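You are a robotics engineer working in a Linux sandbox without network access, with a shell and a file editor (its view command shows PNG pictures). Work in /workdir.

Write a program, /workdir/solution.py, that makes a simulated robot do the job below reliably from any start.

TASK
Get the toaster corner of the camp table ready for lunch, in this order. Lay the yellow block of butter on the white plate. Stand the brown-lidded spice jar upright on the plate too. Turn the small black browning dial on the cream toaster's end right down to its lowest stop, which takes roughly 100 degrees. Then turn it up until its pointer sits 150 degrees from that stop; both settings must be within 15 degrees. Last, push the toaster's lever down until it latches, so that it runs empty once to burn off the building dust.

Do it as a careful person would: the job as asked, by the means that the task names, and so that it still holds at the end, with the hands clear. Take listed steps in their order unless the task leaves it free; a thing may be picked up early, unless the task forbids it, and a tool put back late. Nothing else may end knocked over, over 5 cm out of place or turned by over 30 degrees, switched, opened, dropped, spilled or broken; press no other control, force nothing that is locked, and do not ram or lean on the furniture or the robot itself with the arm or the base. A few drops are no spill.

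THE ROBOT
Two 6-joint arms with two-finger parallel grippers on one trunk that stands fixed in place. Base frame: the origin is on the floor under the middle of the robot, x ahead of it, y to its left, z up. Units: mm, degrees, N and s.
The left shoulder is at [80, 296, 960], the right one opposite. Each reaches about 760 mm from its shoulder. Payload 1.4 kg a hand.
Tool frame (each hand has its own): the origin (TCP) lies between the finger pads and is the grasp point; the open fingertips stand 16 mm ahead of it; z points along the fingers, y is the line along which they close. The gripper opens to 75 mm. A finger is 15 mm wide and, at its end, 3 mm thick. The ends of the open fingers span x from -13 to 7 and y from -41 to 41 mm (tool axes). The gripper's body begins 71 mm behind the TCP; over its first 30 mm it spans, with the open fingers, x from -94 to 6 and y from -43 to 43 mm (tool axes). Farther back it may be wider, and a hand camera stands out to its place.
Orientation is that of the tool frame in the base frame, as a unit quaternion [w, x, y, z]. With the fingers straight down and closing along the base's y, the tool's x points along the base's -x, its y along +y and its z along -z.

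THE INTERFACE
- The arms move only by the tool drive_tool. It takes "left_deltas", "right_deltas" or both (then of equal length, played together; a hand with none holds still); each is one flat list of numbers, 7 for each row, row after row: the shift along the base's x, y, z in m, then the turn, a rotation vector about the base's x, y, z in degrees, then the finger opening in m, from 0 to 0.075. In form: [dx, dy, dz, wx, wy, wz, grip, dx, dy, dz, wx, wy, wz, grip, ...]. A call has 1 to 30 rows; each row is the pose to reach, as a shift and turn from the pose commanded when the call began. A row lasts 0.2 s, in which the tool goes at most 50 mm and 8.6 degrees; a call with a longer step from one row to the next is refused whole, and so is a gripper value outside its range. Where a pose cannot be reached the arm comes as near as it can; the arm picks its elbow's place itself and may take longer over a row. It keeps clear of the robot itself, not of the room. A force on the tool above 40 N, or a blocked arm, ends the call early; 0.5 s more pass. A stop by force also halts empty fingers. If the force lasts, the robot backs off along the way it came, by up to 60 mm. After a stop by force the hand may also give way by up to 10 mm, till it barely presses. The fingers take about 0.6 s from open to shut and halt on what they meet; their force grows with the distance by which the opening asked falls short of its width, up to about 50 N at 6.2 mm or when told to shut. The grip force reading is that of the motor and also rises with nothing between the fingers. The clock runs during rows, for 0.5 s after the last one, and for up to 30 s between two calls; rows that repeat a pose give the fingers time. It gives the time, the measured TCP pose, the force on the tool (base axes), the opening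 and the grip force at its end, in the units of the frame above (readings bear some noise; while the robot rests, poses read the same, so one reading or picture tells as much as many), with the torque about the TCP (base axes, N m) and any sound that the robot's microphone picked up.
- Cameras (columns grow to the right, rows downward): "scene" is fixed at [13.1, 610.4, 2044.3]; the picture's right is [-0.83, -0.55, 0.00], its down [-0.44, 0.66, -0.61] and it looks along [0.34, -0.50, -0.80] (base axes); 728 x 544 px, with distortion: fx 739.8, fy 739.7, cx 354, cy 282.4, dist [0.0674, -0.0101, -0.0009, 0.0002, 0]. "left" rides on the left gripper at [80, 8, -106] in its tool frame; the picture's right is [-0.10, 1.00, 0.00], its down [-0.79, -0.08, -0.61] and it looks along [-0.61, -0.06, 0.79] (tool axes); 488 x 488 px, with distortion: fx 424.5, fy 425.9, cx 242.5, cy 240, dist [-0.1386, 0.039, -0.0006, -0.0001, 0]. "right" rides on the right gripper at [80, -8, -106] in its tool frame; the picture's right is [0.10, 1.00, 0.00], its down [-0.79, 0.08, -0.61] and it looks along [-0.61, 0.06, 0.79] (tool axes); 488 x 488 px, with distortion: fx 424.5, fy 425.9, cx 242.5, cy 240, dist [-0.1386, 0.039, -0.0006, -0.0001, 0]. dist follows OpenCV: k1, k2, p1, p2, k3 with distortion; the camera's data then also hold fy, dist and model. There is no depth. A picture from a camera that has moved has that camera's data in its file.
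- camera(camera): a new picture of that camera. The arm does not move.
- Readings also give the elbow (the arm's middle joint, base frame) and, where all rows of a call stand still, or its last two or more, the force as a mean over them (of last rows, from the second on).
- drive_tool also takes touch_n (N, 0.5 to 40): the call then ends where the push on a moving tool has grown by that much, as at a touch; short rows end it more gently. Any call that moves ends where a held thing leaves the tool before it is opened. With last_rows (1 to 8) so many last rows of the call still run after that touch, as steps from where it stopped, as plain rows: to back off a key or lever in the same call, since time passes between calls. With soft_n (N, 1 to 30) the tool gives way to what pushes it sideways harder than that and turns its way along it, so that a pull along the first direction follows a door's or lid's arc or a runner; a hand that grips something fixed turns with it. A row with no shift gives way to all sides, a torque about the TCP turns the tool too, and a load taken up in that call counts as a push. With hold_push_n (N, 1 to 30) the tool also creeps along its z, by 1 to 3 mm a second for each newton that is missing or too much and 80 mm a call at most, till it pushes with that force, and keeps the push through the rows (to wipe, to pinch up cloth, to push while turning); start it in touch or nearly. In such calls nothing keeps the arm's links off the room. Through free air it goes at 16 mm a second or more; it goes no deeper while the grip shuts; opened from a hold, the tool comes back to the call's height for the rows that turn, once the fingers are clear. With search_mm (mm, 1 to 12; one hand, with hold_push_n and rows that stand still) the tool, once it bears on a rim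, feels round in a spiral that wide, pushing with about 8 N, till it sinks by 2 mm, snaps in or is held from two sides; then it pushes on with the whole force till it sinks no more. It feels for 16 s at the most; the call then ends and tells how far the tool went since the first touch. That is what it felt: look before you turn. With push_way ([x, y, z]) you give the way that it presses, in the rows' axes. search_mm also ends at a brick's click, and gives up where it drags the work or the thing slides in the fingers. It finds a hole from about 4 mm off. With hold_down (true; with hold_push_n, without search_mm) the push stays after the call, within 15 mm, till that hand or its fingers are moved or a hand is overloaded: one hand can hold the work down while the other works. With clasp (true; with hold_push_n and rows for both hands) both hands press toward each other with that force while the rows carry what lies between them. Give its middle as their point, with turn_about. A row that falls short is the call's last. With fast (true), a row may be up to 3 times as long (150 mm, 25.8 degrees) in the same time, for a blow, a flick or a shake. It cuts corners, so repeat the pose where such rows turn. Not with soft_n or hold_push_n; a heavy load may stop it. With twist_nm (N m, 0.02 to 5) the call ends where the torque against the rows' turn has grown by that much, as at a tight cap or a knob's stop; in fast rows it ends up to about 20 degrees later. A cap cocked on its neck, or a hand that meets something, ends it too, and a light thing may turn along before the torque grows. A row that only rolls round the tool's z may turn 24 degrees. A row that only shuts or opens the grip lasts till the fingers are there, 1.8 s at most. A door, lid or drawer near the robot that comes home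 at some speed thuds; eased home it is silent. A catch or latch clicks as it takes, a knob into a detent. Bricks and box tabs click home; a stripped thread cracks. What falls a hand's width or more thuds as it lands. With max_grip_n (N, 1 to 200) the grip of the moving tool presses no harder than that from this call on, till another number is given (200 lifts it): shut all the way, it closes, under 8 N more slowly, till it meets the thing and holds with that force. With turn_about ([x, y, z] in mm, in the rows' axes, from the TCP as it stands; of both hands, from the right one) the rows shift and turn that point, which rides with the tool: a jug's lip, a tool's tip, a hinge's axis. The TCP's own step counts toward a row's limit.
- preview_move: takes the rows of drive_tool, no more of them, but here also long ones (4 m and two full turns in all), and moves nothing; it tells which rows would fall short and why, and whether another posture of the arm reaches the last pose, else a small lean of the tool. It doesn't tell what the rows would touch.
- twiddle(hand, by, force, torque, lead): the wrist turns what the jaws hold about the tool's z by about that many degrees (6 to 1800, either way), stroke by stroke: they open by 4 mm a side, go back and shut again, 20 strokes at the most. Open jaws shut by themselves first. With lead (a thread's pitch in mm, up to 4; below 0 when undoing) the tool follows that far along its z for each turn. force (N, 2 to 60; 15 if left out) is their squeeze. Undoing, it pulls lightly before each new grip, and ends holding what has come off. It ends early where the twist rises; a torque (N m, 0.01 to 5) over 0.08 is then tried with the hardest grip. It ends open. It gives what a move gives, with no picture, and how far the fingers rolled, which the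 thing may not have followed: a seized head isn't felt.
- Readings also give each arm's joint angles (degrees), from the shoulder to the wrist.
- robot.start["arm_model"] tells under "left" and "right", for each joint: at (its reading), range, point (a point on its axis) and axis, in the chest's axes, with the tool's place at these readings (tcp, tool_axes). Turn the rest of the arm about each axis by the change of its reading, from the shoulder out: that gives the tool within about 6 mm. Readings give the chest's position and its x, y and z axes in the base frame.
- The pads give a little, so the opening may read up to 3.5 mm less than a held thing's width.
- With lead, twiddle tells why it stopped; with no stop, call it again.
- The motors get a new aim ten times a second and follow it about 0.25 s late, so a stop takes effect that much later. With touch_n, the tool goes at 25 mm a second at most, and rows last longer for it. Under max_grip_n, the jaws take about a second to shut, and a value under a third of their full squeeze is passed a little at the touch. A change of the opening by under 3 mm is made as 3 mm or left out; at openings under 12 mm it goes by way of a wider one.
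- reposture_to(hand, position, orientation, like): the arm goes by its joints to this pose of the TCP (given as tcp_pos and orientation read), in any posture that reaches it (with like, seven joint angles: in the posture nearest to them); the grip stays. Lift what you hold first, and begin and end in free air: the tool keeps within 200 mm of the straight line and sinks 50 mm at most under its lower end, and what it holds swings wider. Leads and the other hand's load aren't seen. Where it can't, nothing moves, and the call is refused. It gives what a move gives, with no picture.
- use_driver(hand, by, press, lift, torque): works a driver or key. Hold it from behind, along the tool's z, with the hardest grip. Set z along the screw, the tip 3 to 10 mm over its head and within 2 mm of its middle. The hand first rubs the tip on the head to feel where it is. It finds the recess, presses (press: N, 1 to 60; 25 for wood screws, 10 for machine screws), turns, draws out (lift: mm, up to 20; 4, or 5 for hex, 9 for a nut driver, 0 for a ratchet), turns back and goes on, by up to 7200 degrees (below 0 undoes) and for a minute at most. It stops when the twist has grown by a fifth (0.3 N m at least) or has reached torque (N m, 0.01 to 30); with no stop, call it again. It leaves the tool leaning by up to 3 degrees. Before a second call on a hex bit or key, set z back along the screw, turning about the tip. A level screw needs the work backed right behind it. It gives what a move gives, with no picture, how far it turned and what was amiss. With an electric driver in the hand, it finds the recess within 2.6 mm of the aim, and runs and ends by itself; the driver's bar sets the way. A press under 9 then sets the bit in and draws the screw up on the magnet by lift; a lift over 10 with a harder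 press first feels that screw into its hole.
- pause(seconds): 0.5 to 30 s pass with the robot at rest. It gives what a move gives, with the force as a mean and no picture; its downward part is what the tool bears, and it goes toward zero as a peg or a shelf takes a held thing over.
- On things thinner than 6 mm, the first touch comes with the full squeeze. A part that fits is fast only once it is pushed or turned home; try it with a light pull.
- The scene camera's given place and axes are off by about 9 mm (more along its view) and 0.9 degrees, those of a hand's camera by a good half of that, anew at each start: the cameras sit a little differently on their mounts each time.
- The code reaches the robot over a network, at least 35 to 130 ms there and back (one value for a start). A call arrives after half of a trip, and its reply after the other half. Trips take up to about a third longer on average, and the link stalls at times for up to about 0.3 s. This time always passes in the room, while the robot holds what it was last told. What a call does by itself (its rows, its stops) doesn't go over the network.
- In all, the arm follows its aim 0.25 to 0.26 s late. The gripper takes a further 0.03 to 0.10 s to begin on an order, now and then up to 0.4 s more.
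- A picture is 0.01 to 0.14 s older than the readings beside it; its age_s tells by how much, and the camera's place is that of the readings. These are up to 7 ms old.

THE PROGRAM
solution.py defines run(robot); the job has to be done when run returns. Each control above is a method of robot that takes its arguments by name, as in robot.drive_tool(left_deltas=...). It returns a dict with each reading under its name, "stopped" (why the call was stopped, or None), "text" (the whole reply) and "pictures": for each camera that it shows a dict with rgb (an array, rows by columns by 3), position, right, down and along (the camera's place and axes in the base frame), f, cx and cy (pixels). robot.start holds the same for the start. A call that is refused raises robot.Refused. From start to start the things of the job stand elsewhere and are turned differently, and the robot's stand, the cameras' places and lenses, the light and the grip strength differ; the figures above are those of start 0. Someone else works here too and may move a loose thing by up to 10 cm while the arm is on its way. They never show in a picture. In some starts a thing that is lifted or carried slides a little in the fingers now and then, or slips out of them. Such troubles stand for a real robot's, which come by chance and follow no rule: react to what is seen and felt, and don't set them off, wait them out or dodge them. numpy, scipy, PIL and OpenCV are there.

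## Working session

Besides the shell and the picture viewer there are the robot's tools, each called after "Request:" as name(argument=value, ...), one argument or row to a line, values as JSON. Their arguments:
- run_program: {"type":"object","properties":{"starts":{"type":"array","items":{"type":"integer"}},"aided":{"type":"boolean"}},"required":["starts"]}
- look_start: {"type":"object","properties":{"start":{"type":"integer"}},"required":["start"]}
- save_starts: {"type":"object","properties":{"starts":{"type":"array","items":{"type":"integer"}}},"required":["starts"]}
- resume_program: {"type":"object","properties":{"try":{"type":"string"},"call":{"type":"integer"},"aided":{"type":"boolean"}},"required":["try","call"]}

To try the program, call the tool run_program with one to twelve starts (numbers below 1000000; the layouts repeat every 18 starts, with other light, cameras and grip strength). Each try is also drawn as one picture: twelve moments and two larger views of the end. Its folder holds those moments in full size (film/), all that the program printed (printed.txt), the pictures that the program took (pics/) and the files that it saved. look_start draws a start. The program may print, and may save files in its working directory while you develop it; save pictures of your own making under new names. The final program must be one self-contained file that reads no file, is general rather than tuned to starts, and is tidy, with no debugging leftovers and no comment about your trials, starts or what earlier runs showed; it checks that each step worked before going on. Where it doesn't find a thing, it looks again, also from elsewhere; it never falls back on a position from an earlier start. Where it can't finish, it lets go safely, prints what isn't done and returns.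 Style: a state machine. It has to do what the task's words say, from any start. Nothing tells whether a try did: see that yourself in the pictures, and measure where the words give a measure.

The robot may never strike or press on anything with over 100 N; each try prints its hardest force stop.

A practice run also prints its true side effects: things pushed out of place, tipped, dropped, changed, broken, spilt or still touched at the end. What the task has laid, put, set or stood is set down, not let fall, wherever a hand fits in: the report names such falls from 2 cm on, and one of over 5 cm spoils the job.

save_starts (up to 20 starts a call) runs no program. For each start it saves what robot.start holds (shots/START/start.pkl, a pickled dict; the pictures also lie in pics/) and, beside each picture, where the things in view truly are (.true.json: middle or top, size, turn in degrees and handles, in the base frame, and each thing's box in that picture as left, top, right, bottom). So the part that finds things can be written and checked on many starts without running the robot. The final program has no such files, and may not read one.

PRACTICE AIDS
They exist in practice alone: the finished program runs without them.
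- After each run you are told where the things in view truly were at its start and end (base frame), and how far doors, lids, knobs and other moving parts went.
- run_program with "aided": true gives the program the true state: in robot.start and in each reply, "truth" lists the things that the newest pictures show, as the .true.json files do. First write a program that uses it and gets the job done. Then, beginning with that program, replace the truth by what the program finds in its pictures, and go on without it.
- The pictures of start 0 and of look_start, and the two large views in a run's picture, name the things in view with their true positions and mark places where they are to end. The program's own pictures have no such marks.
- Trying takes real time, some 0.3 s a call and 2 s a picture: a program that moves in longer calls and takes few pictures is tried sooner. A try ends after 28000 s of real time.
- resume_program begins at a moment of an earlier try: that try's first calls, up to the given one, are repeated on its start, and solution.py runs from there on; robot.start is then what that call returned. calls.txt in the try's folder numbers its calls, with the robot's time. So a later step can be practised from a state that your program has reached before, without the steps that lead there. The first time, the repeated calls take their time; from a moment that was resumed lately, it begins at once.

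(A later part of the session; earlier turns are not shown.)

```bash
cd /workdir && cat dev/build.sh && wc -l src/* && cat src/10_head.py src/20_vision.py
```

```text
#!/bin/sh
cd /workdir; cat src/*.py $@ > solution.py; python3 -c "import ast;ast.parse(open('solution.py').read())"
  232 src/10_head.py
  199 src/20_vision.py
  272 src/30_arm.py
  254 src/40_plan.py
  485 src/50_job.py
 1442 total
"""Gets the toaster corner ready: butter and spice jar onto the plate, dial set, lever latched.

The scene camera tells roughly where things are. The hand cameras, calibrated on their own
fingertips, guide the last stretch of each move. Units are mm and degrees, in the base frame.
"""
from contextlib import suppress
from dataclasses import dataclass
from enum import Enum, auto
from functools import cached_property
from itertools import product

import cv2
import numpy as np
from scipy.spatial.transform import Rotation

# ---------------------------------------------------------------------------- geometry

X, Y, Z = np.eye(3)
norm = np.linalg.norm


def turn(vector):
    """The rotation matrix of a rotation vector in degrees; also of a stack of them."""
    vector = np.array(vector, float)
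    matrices = Rotation.from_rotvec(vector.reshape(-1, 3), degrees=True).as_matrix()
    return matrices.reshape(vector.shape + (3,))


def turn_vector(matrix):
    return Rotation.from_matrix(np.array(matrix)).as_rotvec(degrees=True)


def about(axis, angle):
    return turn(np.multiply.outer(angle, axis))


def wrap(angle, period=360.0):
    return (angle + period / 2) % period - period / 2


def bearing(vector):
    return np.degrees(np.arctan2(vector[..., 1], vector[..., 0]))


def lattice(*ranges):
    """All points of a grid, from one list of values for each axis."""
    return np.stack(np.meshgrid(*ranges, indexing="ij"), -1).reshape(-1, len(ranges)).astype(float)


def span(reach, step):
    return np.arange(-(reach // step), reach // step + 1) * step


class Pose:
    """A rigid frame, or a stack of them."""

    def __init__(self, p=(0, 0, 0), R=np.eye(3)):
        shape = np.broadcast_shapes(np.shape(p)[:-1], np.shape(R)[:-2])
        self.p, self.R = p + np.zeros(shape + (3,)), R + np.zeros(shape + (3, 3))

    def __call__(self, points):
        return np.asarray(points) @ self.R.swapaxes(-1, -2) + self.p[..., None, :]

    def __mul__(self, other):
        return Pose((self.R @ other.p[..., None])[..., 0] + self.p, self.R @ other.R)

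    def __getitem__(self, index):
        index = index if isinstance(index, tuple) else (index,)
        return Pose(self.p[(*index, slice(None))], self.R[(*index, slice(None), slice(None))])

    def inverse(self):
        return Pose(R=self.R.swapaxes(-1, -2)) * Pose(-self.p)

    def shifted(self, shift):
        return Pose(self.p + shift, self.R)

    def backed(self, distance):
        """Drawn back along its own z."""
        return self.shifted(-distance * self.R[..., 2])

    def nudged(self, step):
        """Shifted by step[:3] and turned about its own origin by step[3:]."""
        return Pose(self.p + step[..., :3], turn(step[..., 3:]) @ self.R)

    def step_to(self, other):
        return np.concatenate([other.p - self.p, turn_vector(other.R @ self.R.swapaxes(-1, -2))], -1)

    @property
    def yaw(self):
        return bearing(self.R[..., 0])


def line(*poses, pace=15.0):
    """Poses along straight legs through the given ones, about pace mm or pace / 5 degrees apart."""
    legs = []
    for start, end in zip(poses, poses[1:]):
        step = start.step_to(end)
        count = int(max(norm(step[:3]), 5 * norm(step[3:])) / pace) + 1
        legs.append(start.nudged(np.linspace(step / count, step, count)))
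    return Pose(np.vstack([leg.p for leg in legs]), np.vstack([leg.R for leg in legs]))


def pointing(heading, pitch):
    """The hand's orientation with the fingers pitched down from level and closing sideways."""
    return about(Z, heading) @ about(Y, np.add(pitch, 90.0))


def box(low, high, bevel=0.0):
    """The corners of a box, with its edges bevelled."""
    low, high = np.array(low, float), np.array(high, float)
    insets = bevel * (1 - np.eye(3)) if bevel else [np.zeros(3)]
    return np.array([c for d in insets for c in product(*zip(low + d, high - d))])


def drum(axis, rings, centre=(0, 0, 0), count=28):
    """Points on a round body about a coordinate axis; rings are (place on the axis, radius)."""
    a = np.arange(count) * 2 * np.pi / count
    points = np.vstack([np.c_[np.full(count, h), r * np.cos(a), r * np.sin(a)] for h, r in rings])
    return np.roll(points, axis, axis=1) + centre


@dataclass(frozen=True)
class Solid:
    """A box from low to high; with two coordinates, a ring about z from (radius, z) to (radius, z)."""
    low: tuple
    high: tuple
    rounding: float = 0.0

    def distance(self, points):
        if len(self.low) == 2:
            points = np.stack([np.hypot(points[..., 0], points[..., 1]), points[..., 2]], -1)
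        gaps = np.maximum(self.low - points, points - self.high) + self.rounding
        return norm(np.maximum(gaps, 0), axis=-1) + np.minimum(gaps.max(-1), 0) - self.rounding


# ---------------------------------------------------------------------------- the things

@dataclass(frozen=True, eq=False)
class Model:
    """Convex parts that stand out from their surroundings in one of a View's colour maps."""
    parts: list
    colour: str
    contrast: float     # a clear edge has at least this step in the colour map
    margin: float       # how far inside and outside the outline the coarse search looks
    agreement: tuple = (0.65, 0.65)     # the share of the outline in sight that must lie on edges, near and far

    @cached_property
    def middle(self):
        return np.vstack(self.parts).mean(0)


@dataclass(frozen=True, eq=False)
class Thing:
    """Its frame has z up and its origin on the table: under its middle, or under the toaster's dial."""
    name: str
    model: Model
    solids: list
    yaws: tuple = (0,)          # the turns that look different
    grips: Pose = None          # the ways to hold it
    spare_grips: Pose = None    # poorer ways, by its top, an end or askew, just to get it to a better place
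    width: float = 0.0          # between the fingers
    squeeze: float = 0.0        # N
    skim: float = 0.0           # how high it is carried over the bare table
    skin: np.ndarray = None     # points on its surface that must clear other things
    marking: str = "bright"     # the colour map in which a slide between the fingers shows


TABLE_Z = 880.0
WORK_AREA = lattice(range(280, 780, 5), range(-340, 340, 5), [TABLE_Z])
WELL_HEIGHT, WELL_RADIUS = 6.0, 75.0
PLATE_PROFILE = (80, 92, 126, 127), (WELL_HEIGHT, 16, 24, 0)    # its height at these distances from its middle
DIAL = Pose((0, 0, 38))
DIAL_DEPTH, DIAL_WIDTH = 10.3, 23.0
LEVER_KNOB = Solid((-27.3, 13.5, 152.4), (-5.0, 46.5, 162.0))
LEVER_TRAVEL = 76.0

PANEL_PARTS = [drum(0, [(-DIAL_DEPTH, 10.2), (1 - DIAL_DEPTH, 11.2), (0, 11.5)], DIAL.p),
               drum(0, [(-3.7, 5.6), (-3, 6.3), (0, 6.3)], DIAL.p + 60 * Y),
               box((-1.1, 26.5, 72.3), (-1, 33.5, 150))]
LEVER_PART = box(LEVER_KNOB.low, LEVER_KNOB.high, bevel=1.8)
SLOT_PARTS = [box((51.2, y, 189.9), (216.5, y + 30, 190)) for y in (-12.6, 43.2)]
TOASTER_END = Model(PANEL_PARTS + [LEVER_PART], "dark", 0.3, 3.0)
PANEL = Model(PANEL_PARTS, "dark", 0.3, 3.0)

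CASE = Solid((0, -55, -30), (270, 115, 190), rounding=28.0)
MICROWAVE = Solid((-275, 350, 0), (200, 900, 278))
MICROWAVE_CONTROLS = Solid((-320, 385, 50), (-270, 900, 230))
COUNTER = Solid((-330, -1500, -400), (600, -290, 35))
TABLE_EDGE = -275.0     # from the toaster's end
LID = drum(2, [(85.5, 18.6), (101, 18.6), (102.5, 17.2)])
JAR_SKIN = drum(2, [(height, 21.5) for height in (0, 25, 50, 75, 103)], count=12)
LYING = Pose((-94, 0, 21.5), about(Y, 90.0))    # the jar's frame in that of the fallen jar, which is under its lid


def grips_at(places, headings, pitches):
    place, heading, pitch = lattice(range(len(places)), headings, pitches).T
    return Pose(np.array(places, float)[place.astype(int)], pointing(heading, pitch))


LYING_GRIPS = grips_at([(-37, 0, 25)], [*span(20, 10), *(180 + span(20, 10))], (40, 45, 50, 55, 60, 70))
TABLE = Thing("table", None, [Solid((-300, -1000, -400), (600, 1000, 0))])
FURNITURE = Thing("furniture", None, [MICROWAVE, MICROWAVE_CONTROLS, COUNTER])
TOASTER = Thing("toaster", Model(SLOT_PARTS + [LEVER_PART], "dark", 0.5, 5.0, (0.5, 0.5)), [CASE], yaws=(-6, 0, 6))
LEVER = Thing("lever", Model([LEVER_PART], "dark", 0.3, 3.0), [LEVER_KNOB])
PLATE = Thing("plate", Model([drum(2, [(23, 134), (25, 134)], count=72)], "bright", 0.06, 6.0, (0.4, 0.4)),
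              [Solid((-100, 0), (100, WELL_HEIGHT)), Solid((84, 0), (135, 18)), Solid((105, 0), (135, 25))])
BUTTER = Thing("butter", Model([box((-50, -27.5, 0), (50, 27.5, 36), bevel=2.2)], "yellow", 0.12, 5.0, (0.4, 0.4)),
               [Solid((-50, -27.5, 0), (50, 27.5, 36))], yaws=tuple(range(0, 180, 10)),
               grips=grips_at([(x, 0, 25) for x in (-9, 0, 9)], (-10, 0, 10, 170, 180, 190),
                              (40, 45, 50, 57, 65, 75, 87)),
               spare_grips=grips_at([(0, 0, 43.5), (-28, 0, 25), (0, 0, 25), (28, 0, 25)], (-20, 0, 20, 160, 180, 200),
                                    (36, 40, 45, 50, 57, 65, 75, 87)),
               width=55.0, squeeze=5.0, skim=20.0, skin=lattice(span(50, 25), span(27.5, 27.5), (0, 36)),
               marking="yellow")
JAR = Thing("jar", Model([LID], "brown", 0.12, 4.0, (0.45, 0.7)), [Solid((-21.5, 0), (21.5, 103))],
            grips=grips_at([(0, 0, 50), (0, 0, 58)], range(0, 360, 15), (30, 35, 40, 50, 60, 75)),
            width=43.0, squeeze=25.0, skim=5.0, skin=JAR_SKIN)
FALLEN_JAR = Thing("fallen jar", Model([LYING(LID)], "brown", 0.12, 4.0, (0.35, 0.45)),
                   [Solid((-94, -21.5, 0), (9, 21.5, 43), rounding=10.0)], yaws=tuple(range(0, 180, 20)),
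                   grips=LYING_GRIPS[LYING_GRIPS.R[:, 0, 2] < 0.6],     # from lower down its body hides its lid
                   width=43.0, squeeze=25.0, skim=20.0, skin=LYING(JAR_SKIN))
JARS = JAR, FALLEN_JAR

# Points of a finger in the tool frame, as (x, distance from the pad's face, z).
FINGERTIP = [(7, 0, 16), (7, 2.8, 16), (-4.1, 0, 16), (-4.1, 2.8, 16), (5.6, 0, -6), (5.6, 8, -6), (-22.3, 0, -6)]
FINGER_ROOT = [(6, 0, -3), (6, 8, -3), (-21, 0, -3), (-97, 0, -49), (-97, 0, -86), (7, 0, -86), (7, 30, -62)]


def finger_pair(points, opening):
    return [(np.array(points, float) + opening / 2 * Y) * [1, side, 1] for side in (1, -1)]


# ---------------------------------------------------------------------------- seeing

ROUGHLY = (30, 30, 10, 0.7, 0.7, 15)    # how far a fit may shift and turn a thing that lies on the table


def sample(image, pixels):
    """The image's values at rows of sub-pixel places; nan outside it."""
    return cv2.remap(image, np.asarray(pixels, np.float32), None, cv2.INTER_LINEAR,
                     borderMode=cv2.BORDER_CONSTANT, borderValue=np.nan)


def camera_of(picture):
    u, _, vt = np.linalg.svd(np.c_[picture["right"], picture["down"], picture["along"]])
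    return Pose(picture["position"], u @ vt)


class View:
    """One picture, seen from a camera pose and balanced on a given white or else on the table top."""

    def __init__(self, picture, camera, white=None):
        self.camera = camera
        self.focal = np.array([picture["f"], picture.get("fy", picture["f"])])
        self.centre = np.array([picture["cx"], picture["cy"]])
        self.lens = picture.get("dist", np.zeros(5))
        rgb = cv2.GaussianBlur(np.asarray(picture["rgb"], np.float32), (0, 0), 0.7)
        self.white = self._table_colour(rgb) if white is None else white
        self.rgb = rgb / self.white
        self.hidden = np.zeros(rgb.shape[:2], np.uint8)

    def project(self, points):
        q = (points - self.camera.p) @ self.camera.R
        depth = np.maximum(q[..., 2], 1.0)
        x, y = q[..., 0] / depth, q[..., 1] / depth
        r2 = np.minimum(x * x + y * y, 1.5)
        k1, k2, p1, p2, k3 = self.lens
        gain = 1 + r2 * (k1 + r2 * (k2 + r2 * k3))
        return np.stack([x * gain + 2 * p1 * x * y + p2 * (r2 + 2 * x * x),
                         y * gain + 2 * p2 * x * y + p1 * (r2 + 2 * y * y)], -1) * self.focal + self.centre

    def _table_colour(self, rgb):
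        spots = self.project(lattice(np.arange(380, 900, 6), np.arange(-270, 270, 6), [TABLE_Z]))
        spots = spots[((spots > 0) & (spots < np.array(rgb.shape[1::-1]) - 1)).all(1)].astype(int)
        for colours in (rgb[spots[:, 1], spots[:, 0]], rgb[::4, ::4].reshape(-1, 3)):
            pale = colours[(colours.min(1) > 0.62 * colours.max(1)) & (colours.mean(1) > 90)]
            if len(pale) > 300:
                level = pale.mean(1, keepdims=True)
                return np.median(pale / level, axis=0) * np.median(level)
        return np.full(3, 170, np.float32)

    def hide(self, bodies):
        """Leaves what lies behind these convex bodies out of all fits."""
        for points in bodies:
            hull = cv2.convexHull(self.project(points).astype(np.int32))
            cv2.fillConvexPoly(self.hidden, hull, 1)
            cv2.polylines(self.hidden, [hull], True, 1, 5)

    @cached_property
    def colours(self):
        r, g, b = cv2.split(self.rgb)
        return {"bright": (r + g + b) / 3, "dark": -(r + g + b) / 3, "brown": 1.6 * (r - g - 0.15 * b),
                "yellow": (g - b - abs(r - g)) / (np.maximum(r, g) + 0.15)}

    def colour(self, name):
        return np.where(self.hidden, np.nan, self.colours[name]).astype(np.float32)

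    def outline(self, model, pose, spacing):
        """Points along the model's silhouette, in its own frame, and their outward normals in the picture."""
        points, tangents = [], []
        for part in model.parts:
            pixels = self.project(pose(part))
            first = cv2.convexHull(pixels.astype(np.float32), returnPoints=False)[:, 0]
            second = np.roll(first, -1)
            marks = np.r_[0, np.cumsum(norm(pixels[second] - pixels[first], axis=1) + 1e-6)]
            count = int(np.clip(marks[-1] / spacing, 16, 600 / spacing))
            places = np.interp((np.arange(count) + 0.5) * marks[-1] / count, marks, np.arange(len(marks)))
            side = places.astype(int)
            tangents.append(part[second[side]] - part[first[side]])
            points.append(part[first[side]] + tangents[-1] * (places - side)[:, None])
        points, tangents = np.vstack(points), np.vstack(tangents)
        run = self.project(pose(points + 0.01 * tangents)) - self.project(pose(points))
        return points, run[:, ::-1] * [1, -1] / (norm(run, axis=1, keepdims=True) + 1e-9)

    def search(self, model, places, turns):
        """The pose, of all places and turns, whose outline shows the most contrast."""
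        image, best, best_score = self.colour(model.colour), None, 0.0
        for R in turns:
            points, normals = self.outline(model, Pose(np.median(places, axis=0), R), 8.0)
            outward = model.margin * normals @ self.camera.R.T[:2]
            inside, outside = (sample(image, self.project(places[:, None] + points @ R.T + way * outward))
                               for way in (-1, 1))
            scores = np.nan_to_num(np.clip((inside - outside) / model.contrast, -1, 1.3)).mean(1)
            if scores.max() > best_score:
                best, best_score = Pose(places[scores.argmax()], R), scores.max()
        return best

    def edges(self, model, pose, reach):
        """Outline points in sight, their normals, and how far out the nearest clear edge lies (nan: none)."""
        points, normals = self.outline(model, pose, 3.0)
        offsets = span(reach + 2, 0.5)
        rays = self.project(pose(points))[:, None] + normals[:, None] * offsets[:, None]
        profiles = sample(self.colour(model.colour), rays)
        in_sight = np.isfinite(profiles).all(1)
        steps, offsets = (profiles[:, :-6] - profiles[:, 6:])[in_sight], offsets[3:-3]
        crests = (steps[:, 1:-1] >= np.maximum(steps[:, :-2], steps[:, 2:])) * steps[:, 1:-1]
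        peak = 1 + (crests * (1 - 0.5 * (offsets[1:-1] / reach) ** 2)).argmax(1)
        before, at, after = (steps[np.arange(len(steps)), peak + k] for k in (-1, 0, 1))
        clear = (at > 0.4 * model.contrast) & (at >= before) & (at >= after)
        distance = offsets[peak] + 0.25 * (before - after) / np.minimum(before - 2 * at + after, -1e-6)
        return points[in_sight], normals[in_sight], np.where(clear, distance, np.nan)

    def fit(self, model, prior, leeway, pull=1.5):
        """Draws the outline onto the edges; leeway is how far each of six freedoms may stray from prior."""
        scale = self.focal[0] / norm(prior.p - self.camera.p)
        stiffness, step = (1.5 / np.array(leeway, float)) ** 2, np.zeros(6)
        for reach in np.round(np.linspace(max(pull * model.margin * scale, 4), 3, 6)):
            points, normals, distance = self.edges(model, prior.nudged(step), reach)
            clear = np.isfinite(distance)
            points, normals = points[clear], normals[clear]
            targets = self.project(prior.nudged(step)(points)) + normals * distance[clear, None]
            for _ in range(3):
                trials = prior.nudged(step + 0.01 * np.eye(7, 6, -1))
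                offs = ((self.project(trials(points)) - targets) * normals).sum(-1)
                slopes = (offs[1:] - offs[0]) / 0.01
                weighted = slopes / (1 + (3 * offs[0] / reach) ** 2)
                step -= np.linalg.solve(weighted @ slopes.T + np.diag(stiffness), weighted @ offs[0] + stiffness * step)
        return prior.nudged(step)

    def match(self, model, pose):
        """The share of the outline that is in sight, and the share of that which lies on edges."""
        distance = self.edges(model, pose, 3.0)[2]
        return len(distance) / len(self.outline(model, pose, 3.0)[0]), (abs(distance) < 1.5).sum() / (len(distance) + 1)

    def confirm(self, model, rough, leeway, in_sight):
        """The model's fitted pose, or None unless enough of its outline is in sight and lies on edges."""
        pose = self.fit(model, rough, leeway)
        seen, matched = self.match(model, pose)
        if RETRY and 0.3 < matched < 0.8:     # it may have caught on a highlight or a shadow
            for aside in model.margin * lattice((-0.7, 0.7), (-0.7, 0.7), [0]) @ self.camera.R.T:
                other = self.fit(model, rough.shifted(aside), leeway, pull=0.7)
                if self.match(model, other)[1] > matched + 0.12:
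                    pose, (seen, matched) = other, self.match(model, other)
        needed = np.interp(norm(pose.p - self.camera.p), (200, 400), model.agreement) + 0.3 * (1 - seen)
        return pose if seen >= in_sight and matched >= needed else None

    def find_near(self, model, expected, reach, leeway=ROUGHLY, yaws=(0,)):
        """Looks for the model within reach of where it is expected, across the line of sight."""
        across = span(reach, max(0.7 * model.margin, reach / 25))
        places = expected.p + lattice(across, across, [0]) @ self.camera.R.T
        rough = self.search(model, places, about(Z, yaws) @ expected.R)
        return rough and self.confirm(model, rough, leeway, 0.35)

    def find_among(self, places, thing, leeway=ROUGHLY):
        """Looks for a thing at all these places; its pose is as the fit gives it, not set on the table."""
        if thing.grips:
            tint = cv2.dilate(np.nan_to_num(self.colour(thing.model.colour), nan=1.0), np.ones((7, 7)))
            places = places[sample(tint, self.project(places + thing.model.middle)[None])[0] > thing.model.contrast]
        rough = self.search(thing.model, places, about(Z, thing.yaws)) if len(places) else None
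        if rough and thing is FALLEN_JAR:
            rough, leeway = self.turned_to_body(rough), (*leeway[:5], 2)
        return rough and self.confirm(thing.model, rough, leeway, 0.45)

    def tie(self, model, pose):
        """Moves the camera until it sees the model at this pose, and tells whether it does."""
        for reach in (70, 15):
            seen = self.find_near(model, pose, reach, (40, 40, 25, 4, 4, 1))
            if seen is None:
                return False
            self.camera = pose * seen.inverse() * self.camera
        return True

    def turned_to_body(self, pose):
        """The fallen jar's pose turned about its lid until its glass body covers the most edges."""
        edges = cv2.morphologyEx(self.colours["bright"], cv2.MORPH_GRADIENT, np.ones((3, 3)))
        edges = cv2.morphologyEx(np.where(self.hidden, 0, edges.clip(0, 0.18)), cv2.MORPH_CLOSE, np.ones((5, 5)))
        edges = cv2.GaussianBlur(edges, (0, 0), 3 * self.focal[0] / norm(pose.p - self.camera.p))
        body = LYING(drum(2, [(height, 17) for height in range(2, 80, 6)], count=8))
        poses = Pose(pose.p, about(Z, np.arange(0, 360, 2)))
        return poses[np.nan_to_num(sample(edges, self.project(poses(body)))).mean(1).argmax()]

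    def slid_to(self, height, model, pose):
        """The pose moved along the line of sight until it stands upright at this height."""
        ray = pose([model.middle])[0] - self.camera.p
        middle = self.camera.p + ray * (height + model.middle[2] - self.camera.p[2]) / ray[2]
        upright = about(Z, pose.yaw)
        return Pose(middle - upright @ model.middle, upright)

    def pointer(self, toaster):
        """The angle of the dial's white mark, clockwise from the top as seen from outside, or None."""
        angles = np.arange(0, 360, 2.0)
        mark = lattice([-DIAL_DEPTH], (-0.5, 0, 0.5), np.arange(4.0, 9.0, 0.5))
        spots = (toaster * DIAL * Pose(R=about(X, angles)))(mark)
        levels = np.nan_to_num(sample(self.colour("bright"), self.project(spots))).mean(1)
        floor = np.median(levels)
        if levels.max() - floor < 0.15:
            return None
        near = abs(wrap(angles - angles[levels.argmax()])) < 25
        weights = near * np.maximum(levels - (levels.max() + floor) / 2, 0)
        return bearing(weights @ about(Z, angles)[..., 0])
```

```bash
cd /workdir && cat src/30_arm.py src/40_plan.py
```

```text
# ---------------------------------------------------------------------------- the arms

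SIDES = {"right": 1.0, "left": -1.0}
JOINT_RANGES = np.array([[-148, 173], [-88, 118], [2, 175], [-88, 88], [2, 178], [-110, 110]])
UPPER_ARM, FOREARM, FOREARM_BEND, WRIST_LINK = 264.0, 252.2, 13.76, 74.0
WRIST_TO_TCP = Pose((44, 0, 166.3))
JOINT_PLAY = np.array([0.17, 0.7, 0.5, 0.42, 0.27, 0.25])   # how far friction lets a joint trail its aim
ELBOW_JERK = 0.8        # the elbow sticks, then slips by about this much
PARKED = np.array([0, -40, 128, 76, 90, 0.0])
LOOKOUT = np.array([0, -40, 104, 84, 90, 0.0])
WIDE = 75.0
EMPTY_GAP = 20.0        # fingers closer than this hold neither the butter nor the jar
ROOM_GOOD, ROOM_ENOUGH = 11.0, 25.0

# The right hand with its camera as spheres in the tool frame: x, y, z, radius. The left one is its mirror image.
HAND = np.vstack([np.c_[lattice((-80, -44, -8), span(30, 30), [-80]), np.full(9, 15)],
                  np.c_[lattice([-44], [0], (-110, -140, -170, -195)), np.full(4, 31)],
                  [(85, -8, -115, 16), (55, -6, -117, 9), (25, -4, -117, 9)]])
# A finger's surface as (x, distance from the pad's face, z), from the tip back.
FINGER_SKIN = np.array([(7, 1.5, 16), (-4, 1.5, 16), (6, 0, -6), (6, 8, -6), (-22, 0, -6),
                        (6, 0, -30), (6, 16, -30), (-22, 12, -30), (-42, 0, -28), (-70, 0, -43), (-96, 0, -48),
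                        *lattice((6, -20, -45, -70, -95), [23], (-50, -66))])
# Toward its tip a finger is placed more exactly than the rest of the arm, so its clearance counts for more.
FINGER_WEIGHTS = np.interp(FINGER_SKIN[:, 2], (-50, -6), (1.2, 2.5))
SHORTFALL = 8.0         # a stretched arm may end this far short of a pose
CONTACT_LAG = 16.0      # a hand that falls behind its aim by this much more has met something


def shoulder_of(side):
    return np.array([60, -300 * side, 960])


def links(side, joints):
    """The frames of the elbow, the forearm's end, the wrist centre and the TCP."""
    q1, q2, q3, q4, q5, q6 = np.moveaxis(joints, -1, 0)
    shoulder = Pose(shoulder_of(side), about(Z, side * q1)) * Pose(20 * X, about(Y, q2 - 90))
    elbow = shoulder * Pose(UPPER_ARM * X, about(Y, q3 - FOREARM_BEND))
    forearm = elbow * Pose(FOREARM * X, about(Y, q4 + FOREARM_BEND))
    wrist = forearm * Pose(WRIST_LINK * X)
    hand = wrist * Pose(R=pointing(side * (90 - q5), 0) @ about(Z, side * q6))
    return elbow, forearm, wrist, hand * WRIST_TO_TCP


def forward(side, joints):
    return links(side, joints)[-1]


def solve(side, tcp):
    """The joint angles for TCP poses, and how much reach is to spare (below zero: out of reach)."""
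    wrist = (tcp * WRIST_TO_TCP.inverse()).p - shoulder_of(side)
    heading = bearing(wrist)
    R = about(Z, -heading) @ tcp.R
    pitch = np.arctan2(-R[..., 2, 2], R[..., 0, 2])
    swing = np.degrees(np.arcsin(np.clip(R[..., 1, 2], -1, 1)))
    roll = bearing((about(Y, -90.0) @ about(Z, -swing) @ about(Y, -np.degrees(pitch)) @ R)[..., 0])
    out = np.hypot(wrist[..., 0], wrist[..., 1]) - 20 - WRIST_LINK * np.cos(pitch)
    down = -wrist[..., 2] - WRIST_LINK * np.sin(pitch)
    stretch = np.hypot(out, down)
    bend = np.arccos(np.clip((stretch ** 2 - UPPER_ARM ** 2 - FOREARM ** 2) / (2 * UPPER_ARM * FOREARM), -1, 1))
    lift = np.arctan2(down, out) - np.arctan2(FOREARM * np.sin(bend), UPPER_ARM + FOREARM * np.cos(bend))
    lift, bend, pitch = np.degrees([lift, bend, pitch])
    joints = np.stack([side * heading, lift + 90, bend + FOREARM_BEND, pitch - lift - bend - FOREARM_BEND,
                       90 - side * swing, side * roll], -1)
    to_stops = np.minimum(joints - JOINT_RANGES[:, 0], JOINT_RANGES[:, 1] - joints).min(-1)
    return joints, np.minimum(UPPER_ARM + FOREARM - stretch, 3 * to_stops)


def joint_line(*stops):
    legs = [np.linspace(a, b, int(np.ceil(abs(b - a).sum() / 4.5)) + 1)[1:] for a, b in zip(stops, stops[1:])]
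    return np.vstack([*legs, stops[-1]])


def spheres(side, joints):
    """The arm and hand without the fingers, as centres and radii."""
    elbow, forearm, wrist, tcp = links(side, joints)
    centres = [elbow(lattice(np.linspace(0, FOREARM, 7), [0], [0])), forearm([40 * X]),
               wrist([0 * Z, 35 * Z, 70 * Z]), tcp(HAND[:, :3] * [1, side, 1])]
    return np.concatenate(centres, -2), np.r_[np.full(7, 42), np.full(4, 34), HAND[:, 3]]


def distance_to(world, points):
    """From each point to the nearest solid of the things in the world, a dict of their poses."""
    nearest = np.full(points.shape[:-1], np.inf)
    for thing, pose in world.items():
        local = (points - pose.p) @ pose.R
        for solid in thing.solids:
            nearest = np.minimum(nearest, solid.distance(local))
    return nearest


class Trouble(Exception):
    """A step went wrong; the state machine decides how to go on."""


class Arm:
    """One arm. Its methods take true poses; error is what the cameras found the readings to be off by."""

    def __init__(self, robot, name):
        self.robot, self.name, self.side = robot, name, SIDES[name]
        self.error = np.zeros(6)
        self.opening = WIDE
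        self.slack = np.zeros(6)        # where each joint's aim stands within its play
        self._take(robot.start)
        self.aim = self.joints
        self.given_mount = self.read.inverse() * camera_of(robot.start["pictures"][name])
        self.mount = None               # the camera's pose in the tool frame, once found
        self.white = None               # the table's colour in this camera's first, wide view

    def _take(self, reply):
        self.reply = reply
        w, x, y, z = reply[f"{self.name}_orientation"]
        self.read = Pose(reply[f"{self.name}_tcp_pos"], Rotation.from_quat([x, y, z, w]).as_matrix())

    @property
    def joints(self):
        return solve(self.side, self.read)[0]

    @property
    def strain(self):
        """How far the joints' aims lie beyond them, apart from their play: the mark of a load."""
        return self.aim - self.joints - self.slack

    @property
    def lag(self):
        """The same strain, as the shift and turn of the hand."""
        return self.read.step_to(forward(self.side, self.aim - self.slack))

    @property
    def pose(self):
        return self.read.nudged(self.error)

    @property
    def gap(self):
        return self.reply[f"{self.name}_opening"]

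    def solve(self, poses):
        return solve(self.side, poses.nudged(-self.error))

    def room(self, joints, world, opening=WIDE, tips=True):
        """The clearance of the arm from the world at these joint angles, with or without the fingertips."""
        centres, radii = spheres(self.side, joints)
        first = 0 if tips else 2
        fingers = forward(self.side, joints).nudged(self.error)(np.vstack(finger_pair(FINGER_SKIN[first:], opening)))
        return np.minimum((distance_to(world, centres + self.error[:3]) - radii).min(-1),
                          (np.tile(FINGER_WEIGHTS[first:], 2) * distance_to(world, fingers)).min(-1))

    def rate(self, poses, world, opening=WIDE, tips=True, doubt=0.0):
        """For a stack of poses, the lesser of the reach to spare and the clearance beyond doubt."""
        joints, rating = self.solve(poses)
        within = rating > 0
        if within.any():
            rating[within] = np.minimum(rating[within], self.room(joints[within], world, opening, tips) - doubt)
        return np.minimum(rating, ROOM_ENOUGH)

    def follow(self, path, more_strain=0.0, **options):
        """Drives the joints along a path, leading each by its play, its strain and any more that is foreseen."""
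        path = np.atleast_2d(path)
        slacks, slack = [], self.slack
        for step in np.diff(path, axis=0, prepend=[self.joints]):
            slack = np.clip(slack + 6 * step, -JOINT_PLAY, JOINT_PLAY)
            slacks.append(slack)
        aims = path + slacks + self.strain + more_strain
        for first in range(0, len(path), 30):
            rows = forward(self.side, self.aim).step_to(forward(self.side, aims[first:first + 30]))
            rows = np.c_[rows[:, :3] / 1000, rows[:, 3:], np.full(len(rows), self.opening / 1000)]
            self._take(self.robot.drive_tool(**{f"{self.name}_deltas": rows.ravel().tolist()}, **options))
            if self.reply["stopped"]:
                self.aim, self.slack = self.joints, np.zeros(6)
                raise Trouble(f"the {self.name} arm was stopped: {self.reply['stopped']}")
            self.aim, self.slack = aims[first + len(rows) - 1], slacks[first + len(rows) - 1]

    def glide(self, *poses, pace=15.0, **options):
        """Moves the hand along straight legs."""
        joints, spare = self.solve(line(self.pose, *poses, pace=pace))
        if spare[-1] < -SHORTFALL:
            raise Trouble(f"the {self.name} arm cannot reach there")
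        self.follow(joints, **options)

    def settle(self, pose, within=3.0, most_lag=CONTACT_LAG, **options):
        """Goes to a pose and corrects until the readings agree with it, sparing the elbow small steps."""
        free = self.lag
        for _ in range(4):
            off = self.pose.step_to(pose)
            if norm(off[:3]) < within and norm(off[3:]) < 3:
                return
            if norm(off) > 10 or abs(self.solve(pose)[0] - self.joints)[2] > ELBOW_JERK:
                self.glide(pose, **options)
            else:
                slopes = self.read.step_to(forward(self.side, self.joints + 0.01 * np.diag([1, 1, 0, 1, 1, 1]))) / 0.01
                self.follow(self.joints + np.linalg.lstsq(slopes.T, off, rcond=0.01)[0])
            if norm((self.lag - free)[:3]) > most_lag:
                raise Trouble(f"the {self.name} hand has met something")

    def back_off(self, distance):
        """Stops pressing and draws the empty hand back along its fingers and a little up, if it can."""
        joints, spare = self.solve(line(self.pose, self.pose.backed(distance).shifted(10 * Z), pace=10.0))
        path = np.vstack([[self.joints] * 2, joints if spare.min() > 0 else self.joints])
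        self.follow(path, more_strain=-np.outer(np.minimum(np.arange(1, len(path) + 1) / 3, 1), self.strain))

    def set_fingers(self, opening, squeeze=200, **options):
        self.opening = opening
        self.follow([self.joints] * (2 if opening else 8), max_grip_n=squeeze, **options)

    def view(self):
        """A new picture from the hand's camera, with the fingers left out."""
        picture = self.robot.camera(camera=self.name)["pictures"][self.name]
        self.read = camera_of(picture) * self.given_mount.inverse()
        if self.mount is None and self.gap > 60:
            self.mount = self._find_mount(View(picture, self.pose * self.given_mount, self.white))
        view = View(picture, self.pose * (self.mount or self.given_mount), self.white)
        self.white = view.white
        view.hide(self.pose(part) for points in (FINGERTIP, FINGER_ROOT) for part in finger_pair(points, self.gap))
        return view

    def _find_mount(self, view):
        tips = Model(finger_pair(FINGERTIP, self.gap), "dark", 0.25, 1.5)
        places = self.pose.p + lattice(span(15, 1), span(15, 1), span(15, 3)) @ view.camera.R.T
        hand = view.fit(tips, view.search(tips, places, [self.pose.R]) or self.pose, (4, 4, 4, 0.4, 0.4, 0.4))
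        view.hide(hand(part) for part in finger_pair(FINGER_ROOT, self.gap))
        return hand.inverse() * view.camera if view.match(tips, hand)[1] > 0.85 else None

    def imprint(self, colour):
        """The edges across the strip of a new picture that shows what lies between the fingers."""
        view = self.view()
        column = int(view.project(self.pose.p)[0])
        image = cv2.GaussianBlur(view.colours[colour], (0, 0), 3)
        return np.diff(image[:int(0.8 * len(image)), column - 35:column + 35], axis=0)

    def correct(self, seen, true):
        """Takes in that the hand's camera saw a thing at one pose which truly has another."""
        self.error = self.read.step_to(true * seen.inverse() * self.pose)

    def bodies(self):
        """Convex bodies that cover the arm and its fingers."""
        centres, radii = spheres(self.side, self.joints)
        ball = drum(2, [(-1, 0.5), (0, 1.15), (1, 0.5)], count=8)
        return ([centre + self.error[:3] + (radius + 10) * ball for centre, radius in zip(centres, radii)]
                + [self.pose(np.vstack(finger_pair(FINGER_SKIN, self.gap + 10)))])

    def way(self, start, goal, world):
        """A path of joint angles that keeps about as clear of the world as its ends do, or None."""
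        ends = np.array([start, goal])
        start_room, goal_room = self.room(ends, world, self.opening)
        wanted = min(start_room - 2, max(goal_room - 2, 0), ROOM_ENOUGH)
        best, best_room = None, min(wanted, ROOM_GOOD) - 1
        for via in sorted([goal, *self.waypoints(ends)], key=lambda via: abs(ends - via).sum().round(3)):
            path = joint_line(start, via, goal)
            room = self.room(path, world, self.opening).min()
            if room >= wanted:
                return path
            if room > best_room:
                best, best_room = path, room
        return best

    def waypoints(self, ends):
        """Postures that are drawn in, raised or swung to the robot's middle from the ends and middle of a way."""
        out, up = lattice((0, -50, -110, -180), (0, 50, 110)).T
        inner = ends[:, 0].max()
        for joints in (*ends, ends.mean(0), PARKED):
            for heading in {joints[0], inner, inner + 12}:
                tcp = forward(self.side, np.r_[heading, joints[1:]])
                vias, spare = solve(self.side, tcp.shifted(np.c_[out, 0 * out, up] @ about(Z, self.side * heading).T))
                yield from vias[spare > 10]

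    def travel(self, goal, world):
        """Takes the empty hand to these joint angles, clear of the world."""
        path = self.way(self.joints, goal, world)
        if path is None:
            raise Trouble(f"the {self.name} arm finds no clear way")
        self.aim = self.joints + self.slack + np.clip(self.strain, -1, 1)   # a free hand bears no load
        self.follow(path)

# ---------------------------------------------------------------------------- planning

HOVER = 75.0            # how far back from a grip the hand stops to look
CARRY_HEIGHT = 42.0     # of a thing's foot above the table, to cross the plate's rim
TIP_GAP = 1.5           # between the fingertips and the case, at the dial
DIAL_OPENING = 38.0
LEVER_SPOT = np.array([-14.5, 30.0, 162.0])     # where the lever is pressed
BUTTER_OFFSET = 28.0    # from the middle of the plate, to leave room for the jar


def without(world, thing):
    return {other: pose for other, pose in world.items() if other is not thing}


@dataclass
class Transfer:
    """Which arm takes a thing where, with what grip (the hand's pose in the thing's frame)."""
    arm: Arm
    thing: Thing
    grip: Pose
    goal: Pose
    rating: float               # the least room on the way, or reach to spare
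    sequel: "Transfer" = None   # the second leg of a relay


def rating_of(plan):
    return plan.rating if plan else 0.0


def squared(thing, grips):
    """The grips once the closing fingers have turned a long thing square to themselves."""
    skew = 0.0 if thing is JAR else wrap(bearing(grips.R[..., 1]) - 90, 180)
    return Pose(grips.p, about(Z, -skew) @ grips.R)


def raised(thing, poses, height):
    """The poses with the thing's lowest point at this height above the table."""
    return poses.shifted((TABLE_Z + height - poses(thing.skin)[..., 2:].min(-2)) * Z)


def resting(plate, thing, pose):
    """The pose tilted about the thing's seen part, and raised or lowered, until it rests on the table or the plate."""
    pivot = pose([thing.model.middle])[0]
    poses = Pose(pivot, turn(lattice(span(24, 2), span(24, 2), [0]))) * pose.shifted(-pivot)
    points = poses(thing.skin)
    ground = TABLE_Z + np.interp(norm(points[..., :2] - plate.p[:2], axis=-1), *PLATE_PROFILE)
    lifts = (ground - points[..., 2]).max(-1)
    lowest = (points[..., 2].mean(-1) + lifts).argmin()
    return poses[lowest].shifted(lifts[lowest] * Z)


def edge_risk(world, poses):
    """How much too near the table's front edge these places are for a thing that may topple."""
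    return np.maximum(TABLE_EDGE + 150 - (world[TABLE].inverse() * poses).p[..., 0], 0)


def carry_way(arm, world, thing, grip, start, goal):
    """The best way for a held thing: its rating, a part that skims the table, and a raised part up to the goal."""
    rest = without(world, thing)

    def rate(way):
        room = distance_to(without(rest, TABLE), way(thing.skin)).min(-1)
        return np.minimum(arm.rate(way * grip, rest, thing.width), 1.5 * room)

    across = np.cross(Z, goal.p - start.p) / max(norm(goal.p - start.p), 1.0)
    best = -np.inf, None, None
    for aside in (0, 45, -45, 90, -90, 140, -140):
        way = line(start, start, start.nudged(start.step_to(goal) / 2).shifted(aside * across), goal, pace=25.0)
        low = raised(thing, way, thing.skim)
        room = np.minimum.accumulate(rate(low))
        count = (room > np.clip(room[0] - 2, 0, ROOM_GOOD + 4)).sum()
        gate = max(count - 1, 0)
        for height in (thing.skim, CARRY_HEIGHT, 70.0, 130.0):
            high = raised(thing, way[gate:], height)
            rating = min(rate(high).min(), room[gate] if count else np.inf)
            rating -= 0.02 * abs(aside) + max(0.02 * height, 0.2 * (height - CARRY_HEIGHT))
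            if thing is JAR and height > thing.skim:
                rating -= 0.06 * edge_risk(world, high[0])
            if rating > best[0]:
                best = rating, low[:count], high
            if rating > ROOM_GOOD:
                break
        if best[0] > ROOM_ENOUGH - 4:
            break
    return best


def rate_holds(arm, world, poses, grips):
    """For each pose of a thing and each grip, the room that the arm has on its way in."""
    hands = poses[..., None] * grips
    rating = arm.rate(hands, world)
    for back in np.linspace(0, HOVER, 4)[1:]:
        usable = rating > 0
        rating[usable] = np.minimum(rating[usable], arm.rate(hands[usable].backed(back), world, doubt=back / 15))
    return rating


def rate_transfer(plan, world):
    """The least room that a transfer and its sequel leave, from the way in to the way out."""
    arm, thing, start = plan.arm, plan.thing, world[plan.thing]
    hold = squared(thing, plan.grip)
    rating = min(rate_holds(arm, world, start, plan.grip[None])[0],
                 rate_holds(arm, without(world, thing), plan.goal, hold[None])[0],
                 carry_way(arm, world, thing, hold, start * plan.grip * hold.inverse(), plan.goal)[0] + 4)
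    return min(rating, rate_transfer(plan.sequel, {**world, thing: plan.goal})) if plan.sequel else rating


def plan_transfer(arms, world, thing, all_grips, goals, merits, plan_sequel=None):
    """The transfer to one of the goals that leaves the most room, or None; merits rank the goals."""
    if not len(merits):
        return None
    start, options = world[thing], []
    merits = merits - 0.03 * norm(start.step_to(goals)[:, 3:], axis=1)
    for arm in arms:
        pick = rate_holds(arm, world, start, all_grips)
        grips, pick = all_grips[pick > 0], pick[pick > 0]
        if len(pick):
            holds = squared(thing, grips)
            place = rate_holds(arm, without(world, thing), goals, holds)
            rating = np.minimum(pick, place)
            strays = norm(grips.p - thing.grips.p.min(0) * Z, axis=1) + 0.4 * norm(grips.step_to(holds), axis=1)
            bonus = 0.1 * (pick + place) - 0.5 * strays - 3 * grips.R[:, 2, 2] + merits[:, None]
            for k, g in enumerate(np.where(rating > 0, rating + bonus, -np.inf).argmax(1)):
                if rating[k, g] > 0:
                    options.append((Transfer(arm, thing, grips[g], goals[k], rating[k, g]), bonus[k, g]))
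    best, best_score = None, -np.inf
    for plan, bonus in sorted(options, key=lambda option: -option[0].rating - option[1])[:30]:
        needed = max(best_score - bonus, 0)
        if plan.rating > needed:
            plan.rating = rate_transfer(plan, world)
        if plan.rating > needed and plan_sequel:
            plan.sequel = plan_sequel({**world, thing: plan.goal})
            plan.rating = min(plan.rating, rating_of(plan.sequel))
        if plan.rating > needed:
            best, best_score = plan, plan.rating + bonus
            if plan.sequel and plan.rating > ROOM_GOOD + 2:
                break
    return best


def table_goals(world, thing, posture=Pose()):
    """Free poses for a thing on the table, and their merits."""
    x, y, yaw = lattice((-225, -180, -135, -90), range(-190, 111, 50), range(0, 360, 20)).T
    spots = world[TABLE] * Pose(np.c_[x, y, 0 * x], about(Z, yaw)) * posture
    outlines = spots(thing.skin) * [1, 1, 0] + (TABLE_Z + 24) * Z
    spots = spots[distance_to(without(world, thing), outlines).min(-1) > 20]
    ways = norm(spots.p - world[thing].p, axis=1) + 2 * norm(spots.p - world[PLATE].p, axis=1)
    return spots, -0.015 * ways - (0.0 if thing is BUTTER else 0.06) * edge_risk(world, spots)


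def proper_goals(world, thing):
    """Poses where a thing belongs, and their merits: in the plate's well, or for the fallen jar upright."""
    well = world[PLATE].p + WELL_HEIGHT * Z
    if thing is FALLEN_JAR:
        return table_goals(world, thing, LYING.inverse())
    if thing is JAR:
        return Pose(roomiest_spot(world)[0], about(Z, np.arange(0, 360, 15))), np.zeros(24)
    yaw, side = lattice(range(0, 360, 10), (-1, 1)).T
    turns = about(Z, yaw)
    away = side[:, None] * turns[..., 1]
    to_jar = world[JAR].p - well
    return Pose(well + BUTTER_OFFSET * away, turns), -4 * away @ to_jar / max(norm(to_jar), 1.0)


def plan_route(arms, world, thing, goals, merits):
    """A transfer to one of the goals, or to a spot on the table from where it goes on with more room, or None."""
    rest, grips = without(world, thing), thing.grips
    direct = plan_transfer(arms, world, thing, grips, goals, merits)
    if rating_of(direct) > ROOM_GOOD:
        return direct
    spots, nearness = table_goals(world, thing)
    places = np.array([rate_holds(arm, rest, goals, squared(thing, grips)) for arm in arms])
    onward = np.max([np.minimum(rate_holds(arm, rest, spots, grips), place.max(0)).max(1)
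                     for arm, place in zip(arms, places)], axis=0)
    needed = rating_of(direct) + 3
    good, within = onward > needed, places.max((0, 2)) > needed
    for first_grips in filter(None, (grips, thing.spare_grips)):
        relay = plan_transfer(arms, world, thing, first_grips, spots[good], (0.7 * onward + nearness)[good],
                              lambda world: plan_transfer(arms, world, thing, grips, goals[within], merits[within]))
        if max(rating_of(relay), rating_of(direct)) > 3:
            break
    return relay if rating_of(relay) > needed or not direct else direct


def plan_next(arms, world, thing):
    """The next transfer that gets a thing toward where it belongs, or None. It may take the jar out of the way."""
    goals = proper_goals(world, thing)
    plan = plan_route(arms, world, thing, *goals)
    if thing is not BUTTER or rating_of(plan) > ROOM_GOOD:
        return plan
    needed = rating_of(plan) + 3
    unhindered = plan_route(arms, without(world, JAR), thing, *goals)
    if rating_of(unhindered) < needed:
        return plan
    spots, nearness = table_goals(world, JAR)
    ratings = {place: rate_transfer(unhindered, {**world, JAR: Pose(place)}) for place in set(map(tuple, spots.p))}
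    rating = np.array([ratings[tuple(place)] for place in spots.p])
    clearing = plan_transfer(arms, world, JAR, JAR.grips, spots[rating > needed], (rating + nearness)[rating > needed])
    return clearing if rating_of(clearing) > needed else plan


def plan_look(arms, world, point):
    """An arm and a pose of its hand from which its camera looks down on a point."""
    heading, pitch = lattice(span(60, 15), range(45, 80, 10)).T
    hands = Pose(point, pointing(heading, pitch)) * Pose((35, 0, -150))
    ratings = np.array([arm.rate(hands, world) for arm in arms])
    which, best = np.unravel_index((ratings + 0.2 * pitch - 0.03 * abs(heading - 20)).argmax(), ratings.shape)
    return arms[which], hands[best]


def roomiest_spot(world):
    """The place in the plate's well that is farthest from the butter and the rim, and how far."""
    offsets = lattice(span(56, 4), span(56, 4), [0])
    spots = world[PLATE].p + WELL_HEIGHT * Z + offsets
    free = np.minimum(distance_to({BUTTER: world[BUTTER]}, spots + 15 * Z), WELL_RADIUS - norm(offsets, axis=1))
    return spots[free.argmax()], free.max()


def dial_hold(toaster, tilt, swing):
    """The hand at the dial, tilted off its axis and swung about it, the fingertips just short of the case."""
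    R = pointing(0, tilt)
    hold = Pose((-TIP_GAP, 0, -4) - R @ FINGERTIP[2], R)
    return toaster * DIAL * Pose(R=about(X, swing)) * hold


def plan_strokes(arms, world):
    """The arm, the tilt and the range of swings that turn the dial farthest in one stroke, or None."""
    toaster, swings = world[TOASTER], span(90, 2.5)
    best, best_score = None, 0.0
    for arm, tilt, room in product(arms, range(20, 48, 2), (2, 4, 6, 8, 11)):
        hands = dial_hold(toaster, tilt, swings)
        free = np.minimum(arm.rate(hands, world, DIAL_OPENING, tips=False), arm.solve(hands)[1] / 2) > room
        for run in np.split(swings[free], np.flatnonzero(np.diff(swings[free]) > 3) + 1):
            score = np.interp(np.ptp(run), (12, 24, 45), (0, 20, 27)) + room - 0.1 * tilt if len(run) > 5 else 0.0
            if score > best_score:
                best, best_score = (arm, tilt, run[0], run[-1]), score
    return best


def plan_push(arms, world):
    """The arm, its pose for a look at the toaster's end and that with its fingertips on the lever, or None."""
    toaster = world[TOASTER]
    heading, pitch = lattice(span(40, 5), np.arange(5, 41, 2.5)).T
    R = pointing(heading, pitch)
    hands = toaster * Pose(LEVER_SPOT - R @ FINGERTIP[0], R)
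    forearm = WRIST_TO_TCP.shifted(WRIST_LINK * Z)
    looks = hands.shifted(8 * Z) * forearm.inverse() * Pose(R=about(Y, 20.0)) * forearm
    ways = hands[:, None].shifted(np.outer(np.linspace(-LEVER_TRAVEL, 8, 5), Z))
    ratings = np.array([np.minimum(arm.rate(ways, without(world, LEVER), 0.0, tips=False).min(1),
                                   arm.rate(looks, world, doubt=5.0)) for arm in arms])
    which, best = np.unravel_index((ratings - 0.1 * abs(heading) + 0.2 * pitch).argmax(), ratings.shape)
    return (arms[which], looks[best], hands[best]) if ratings[which, best] > 0 else None
```

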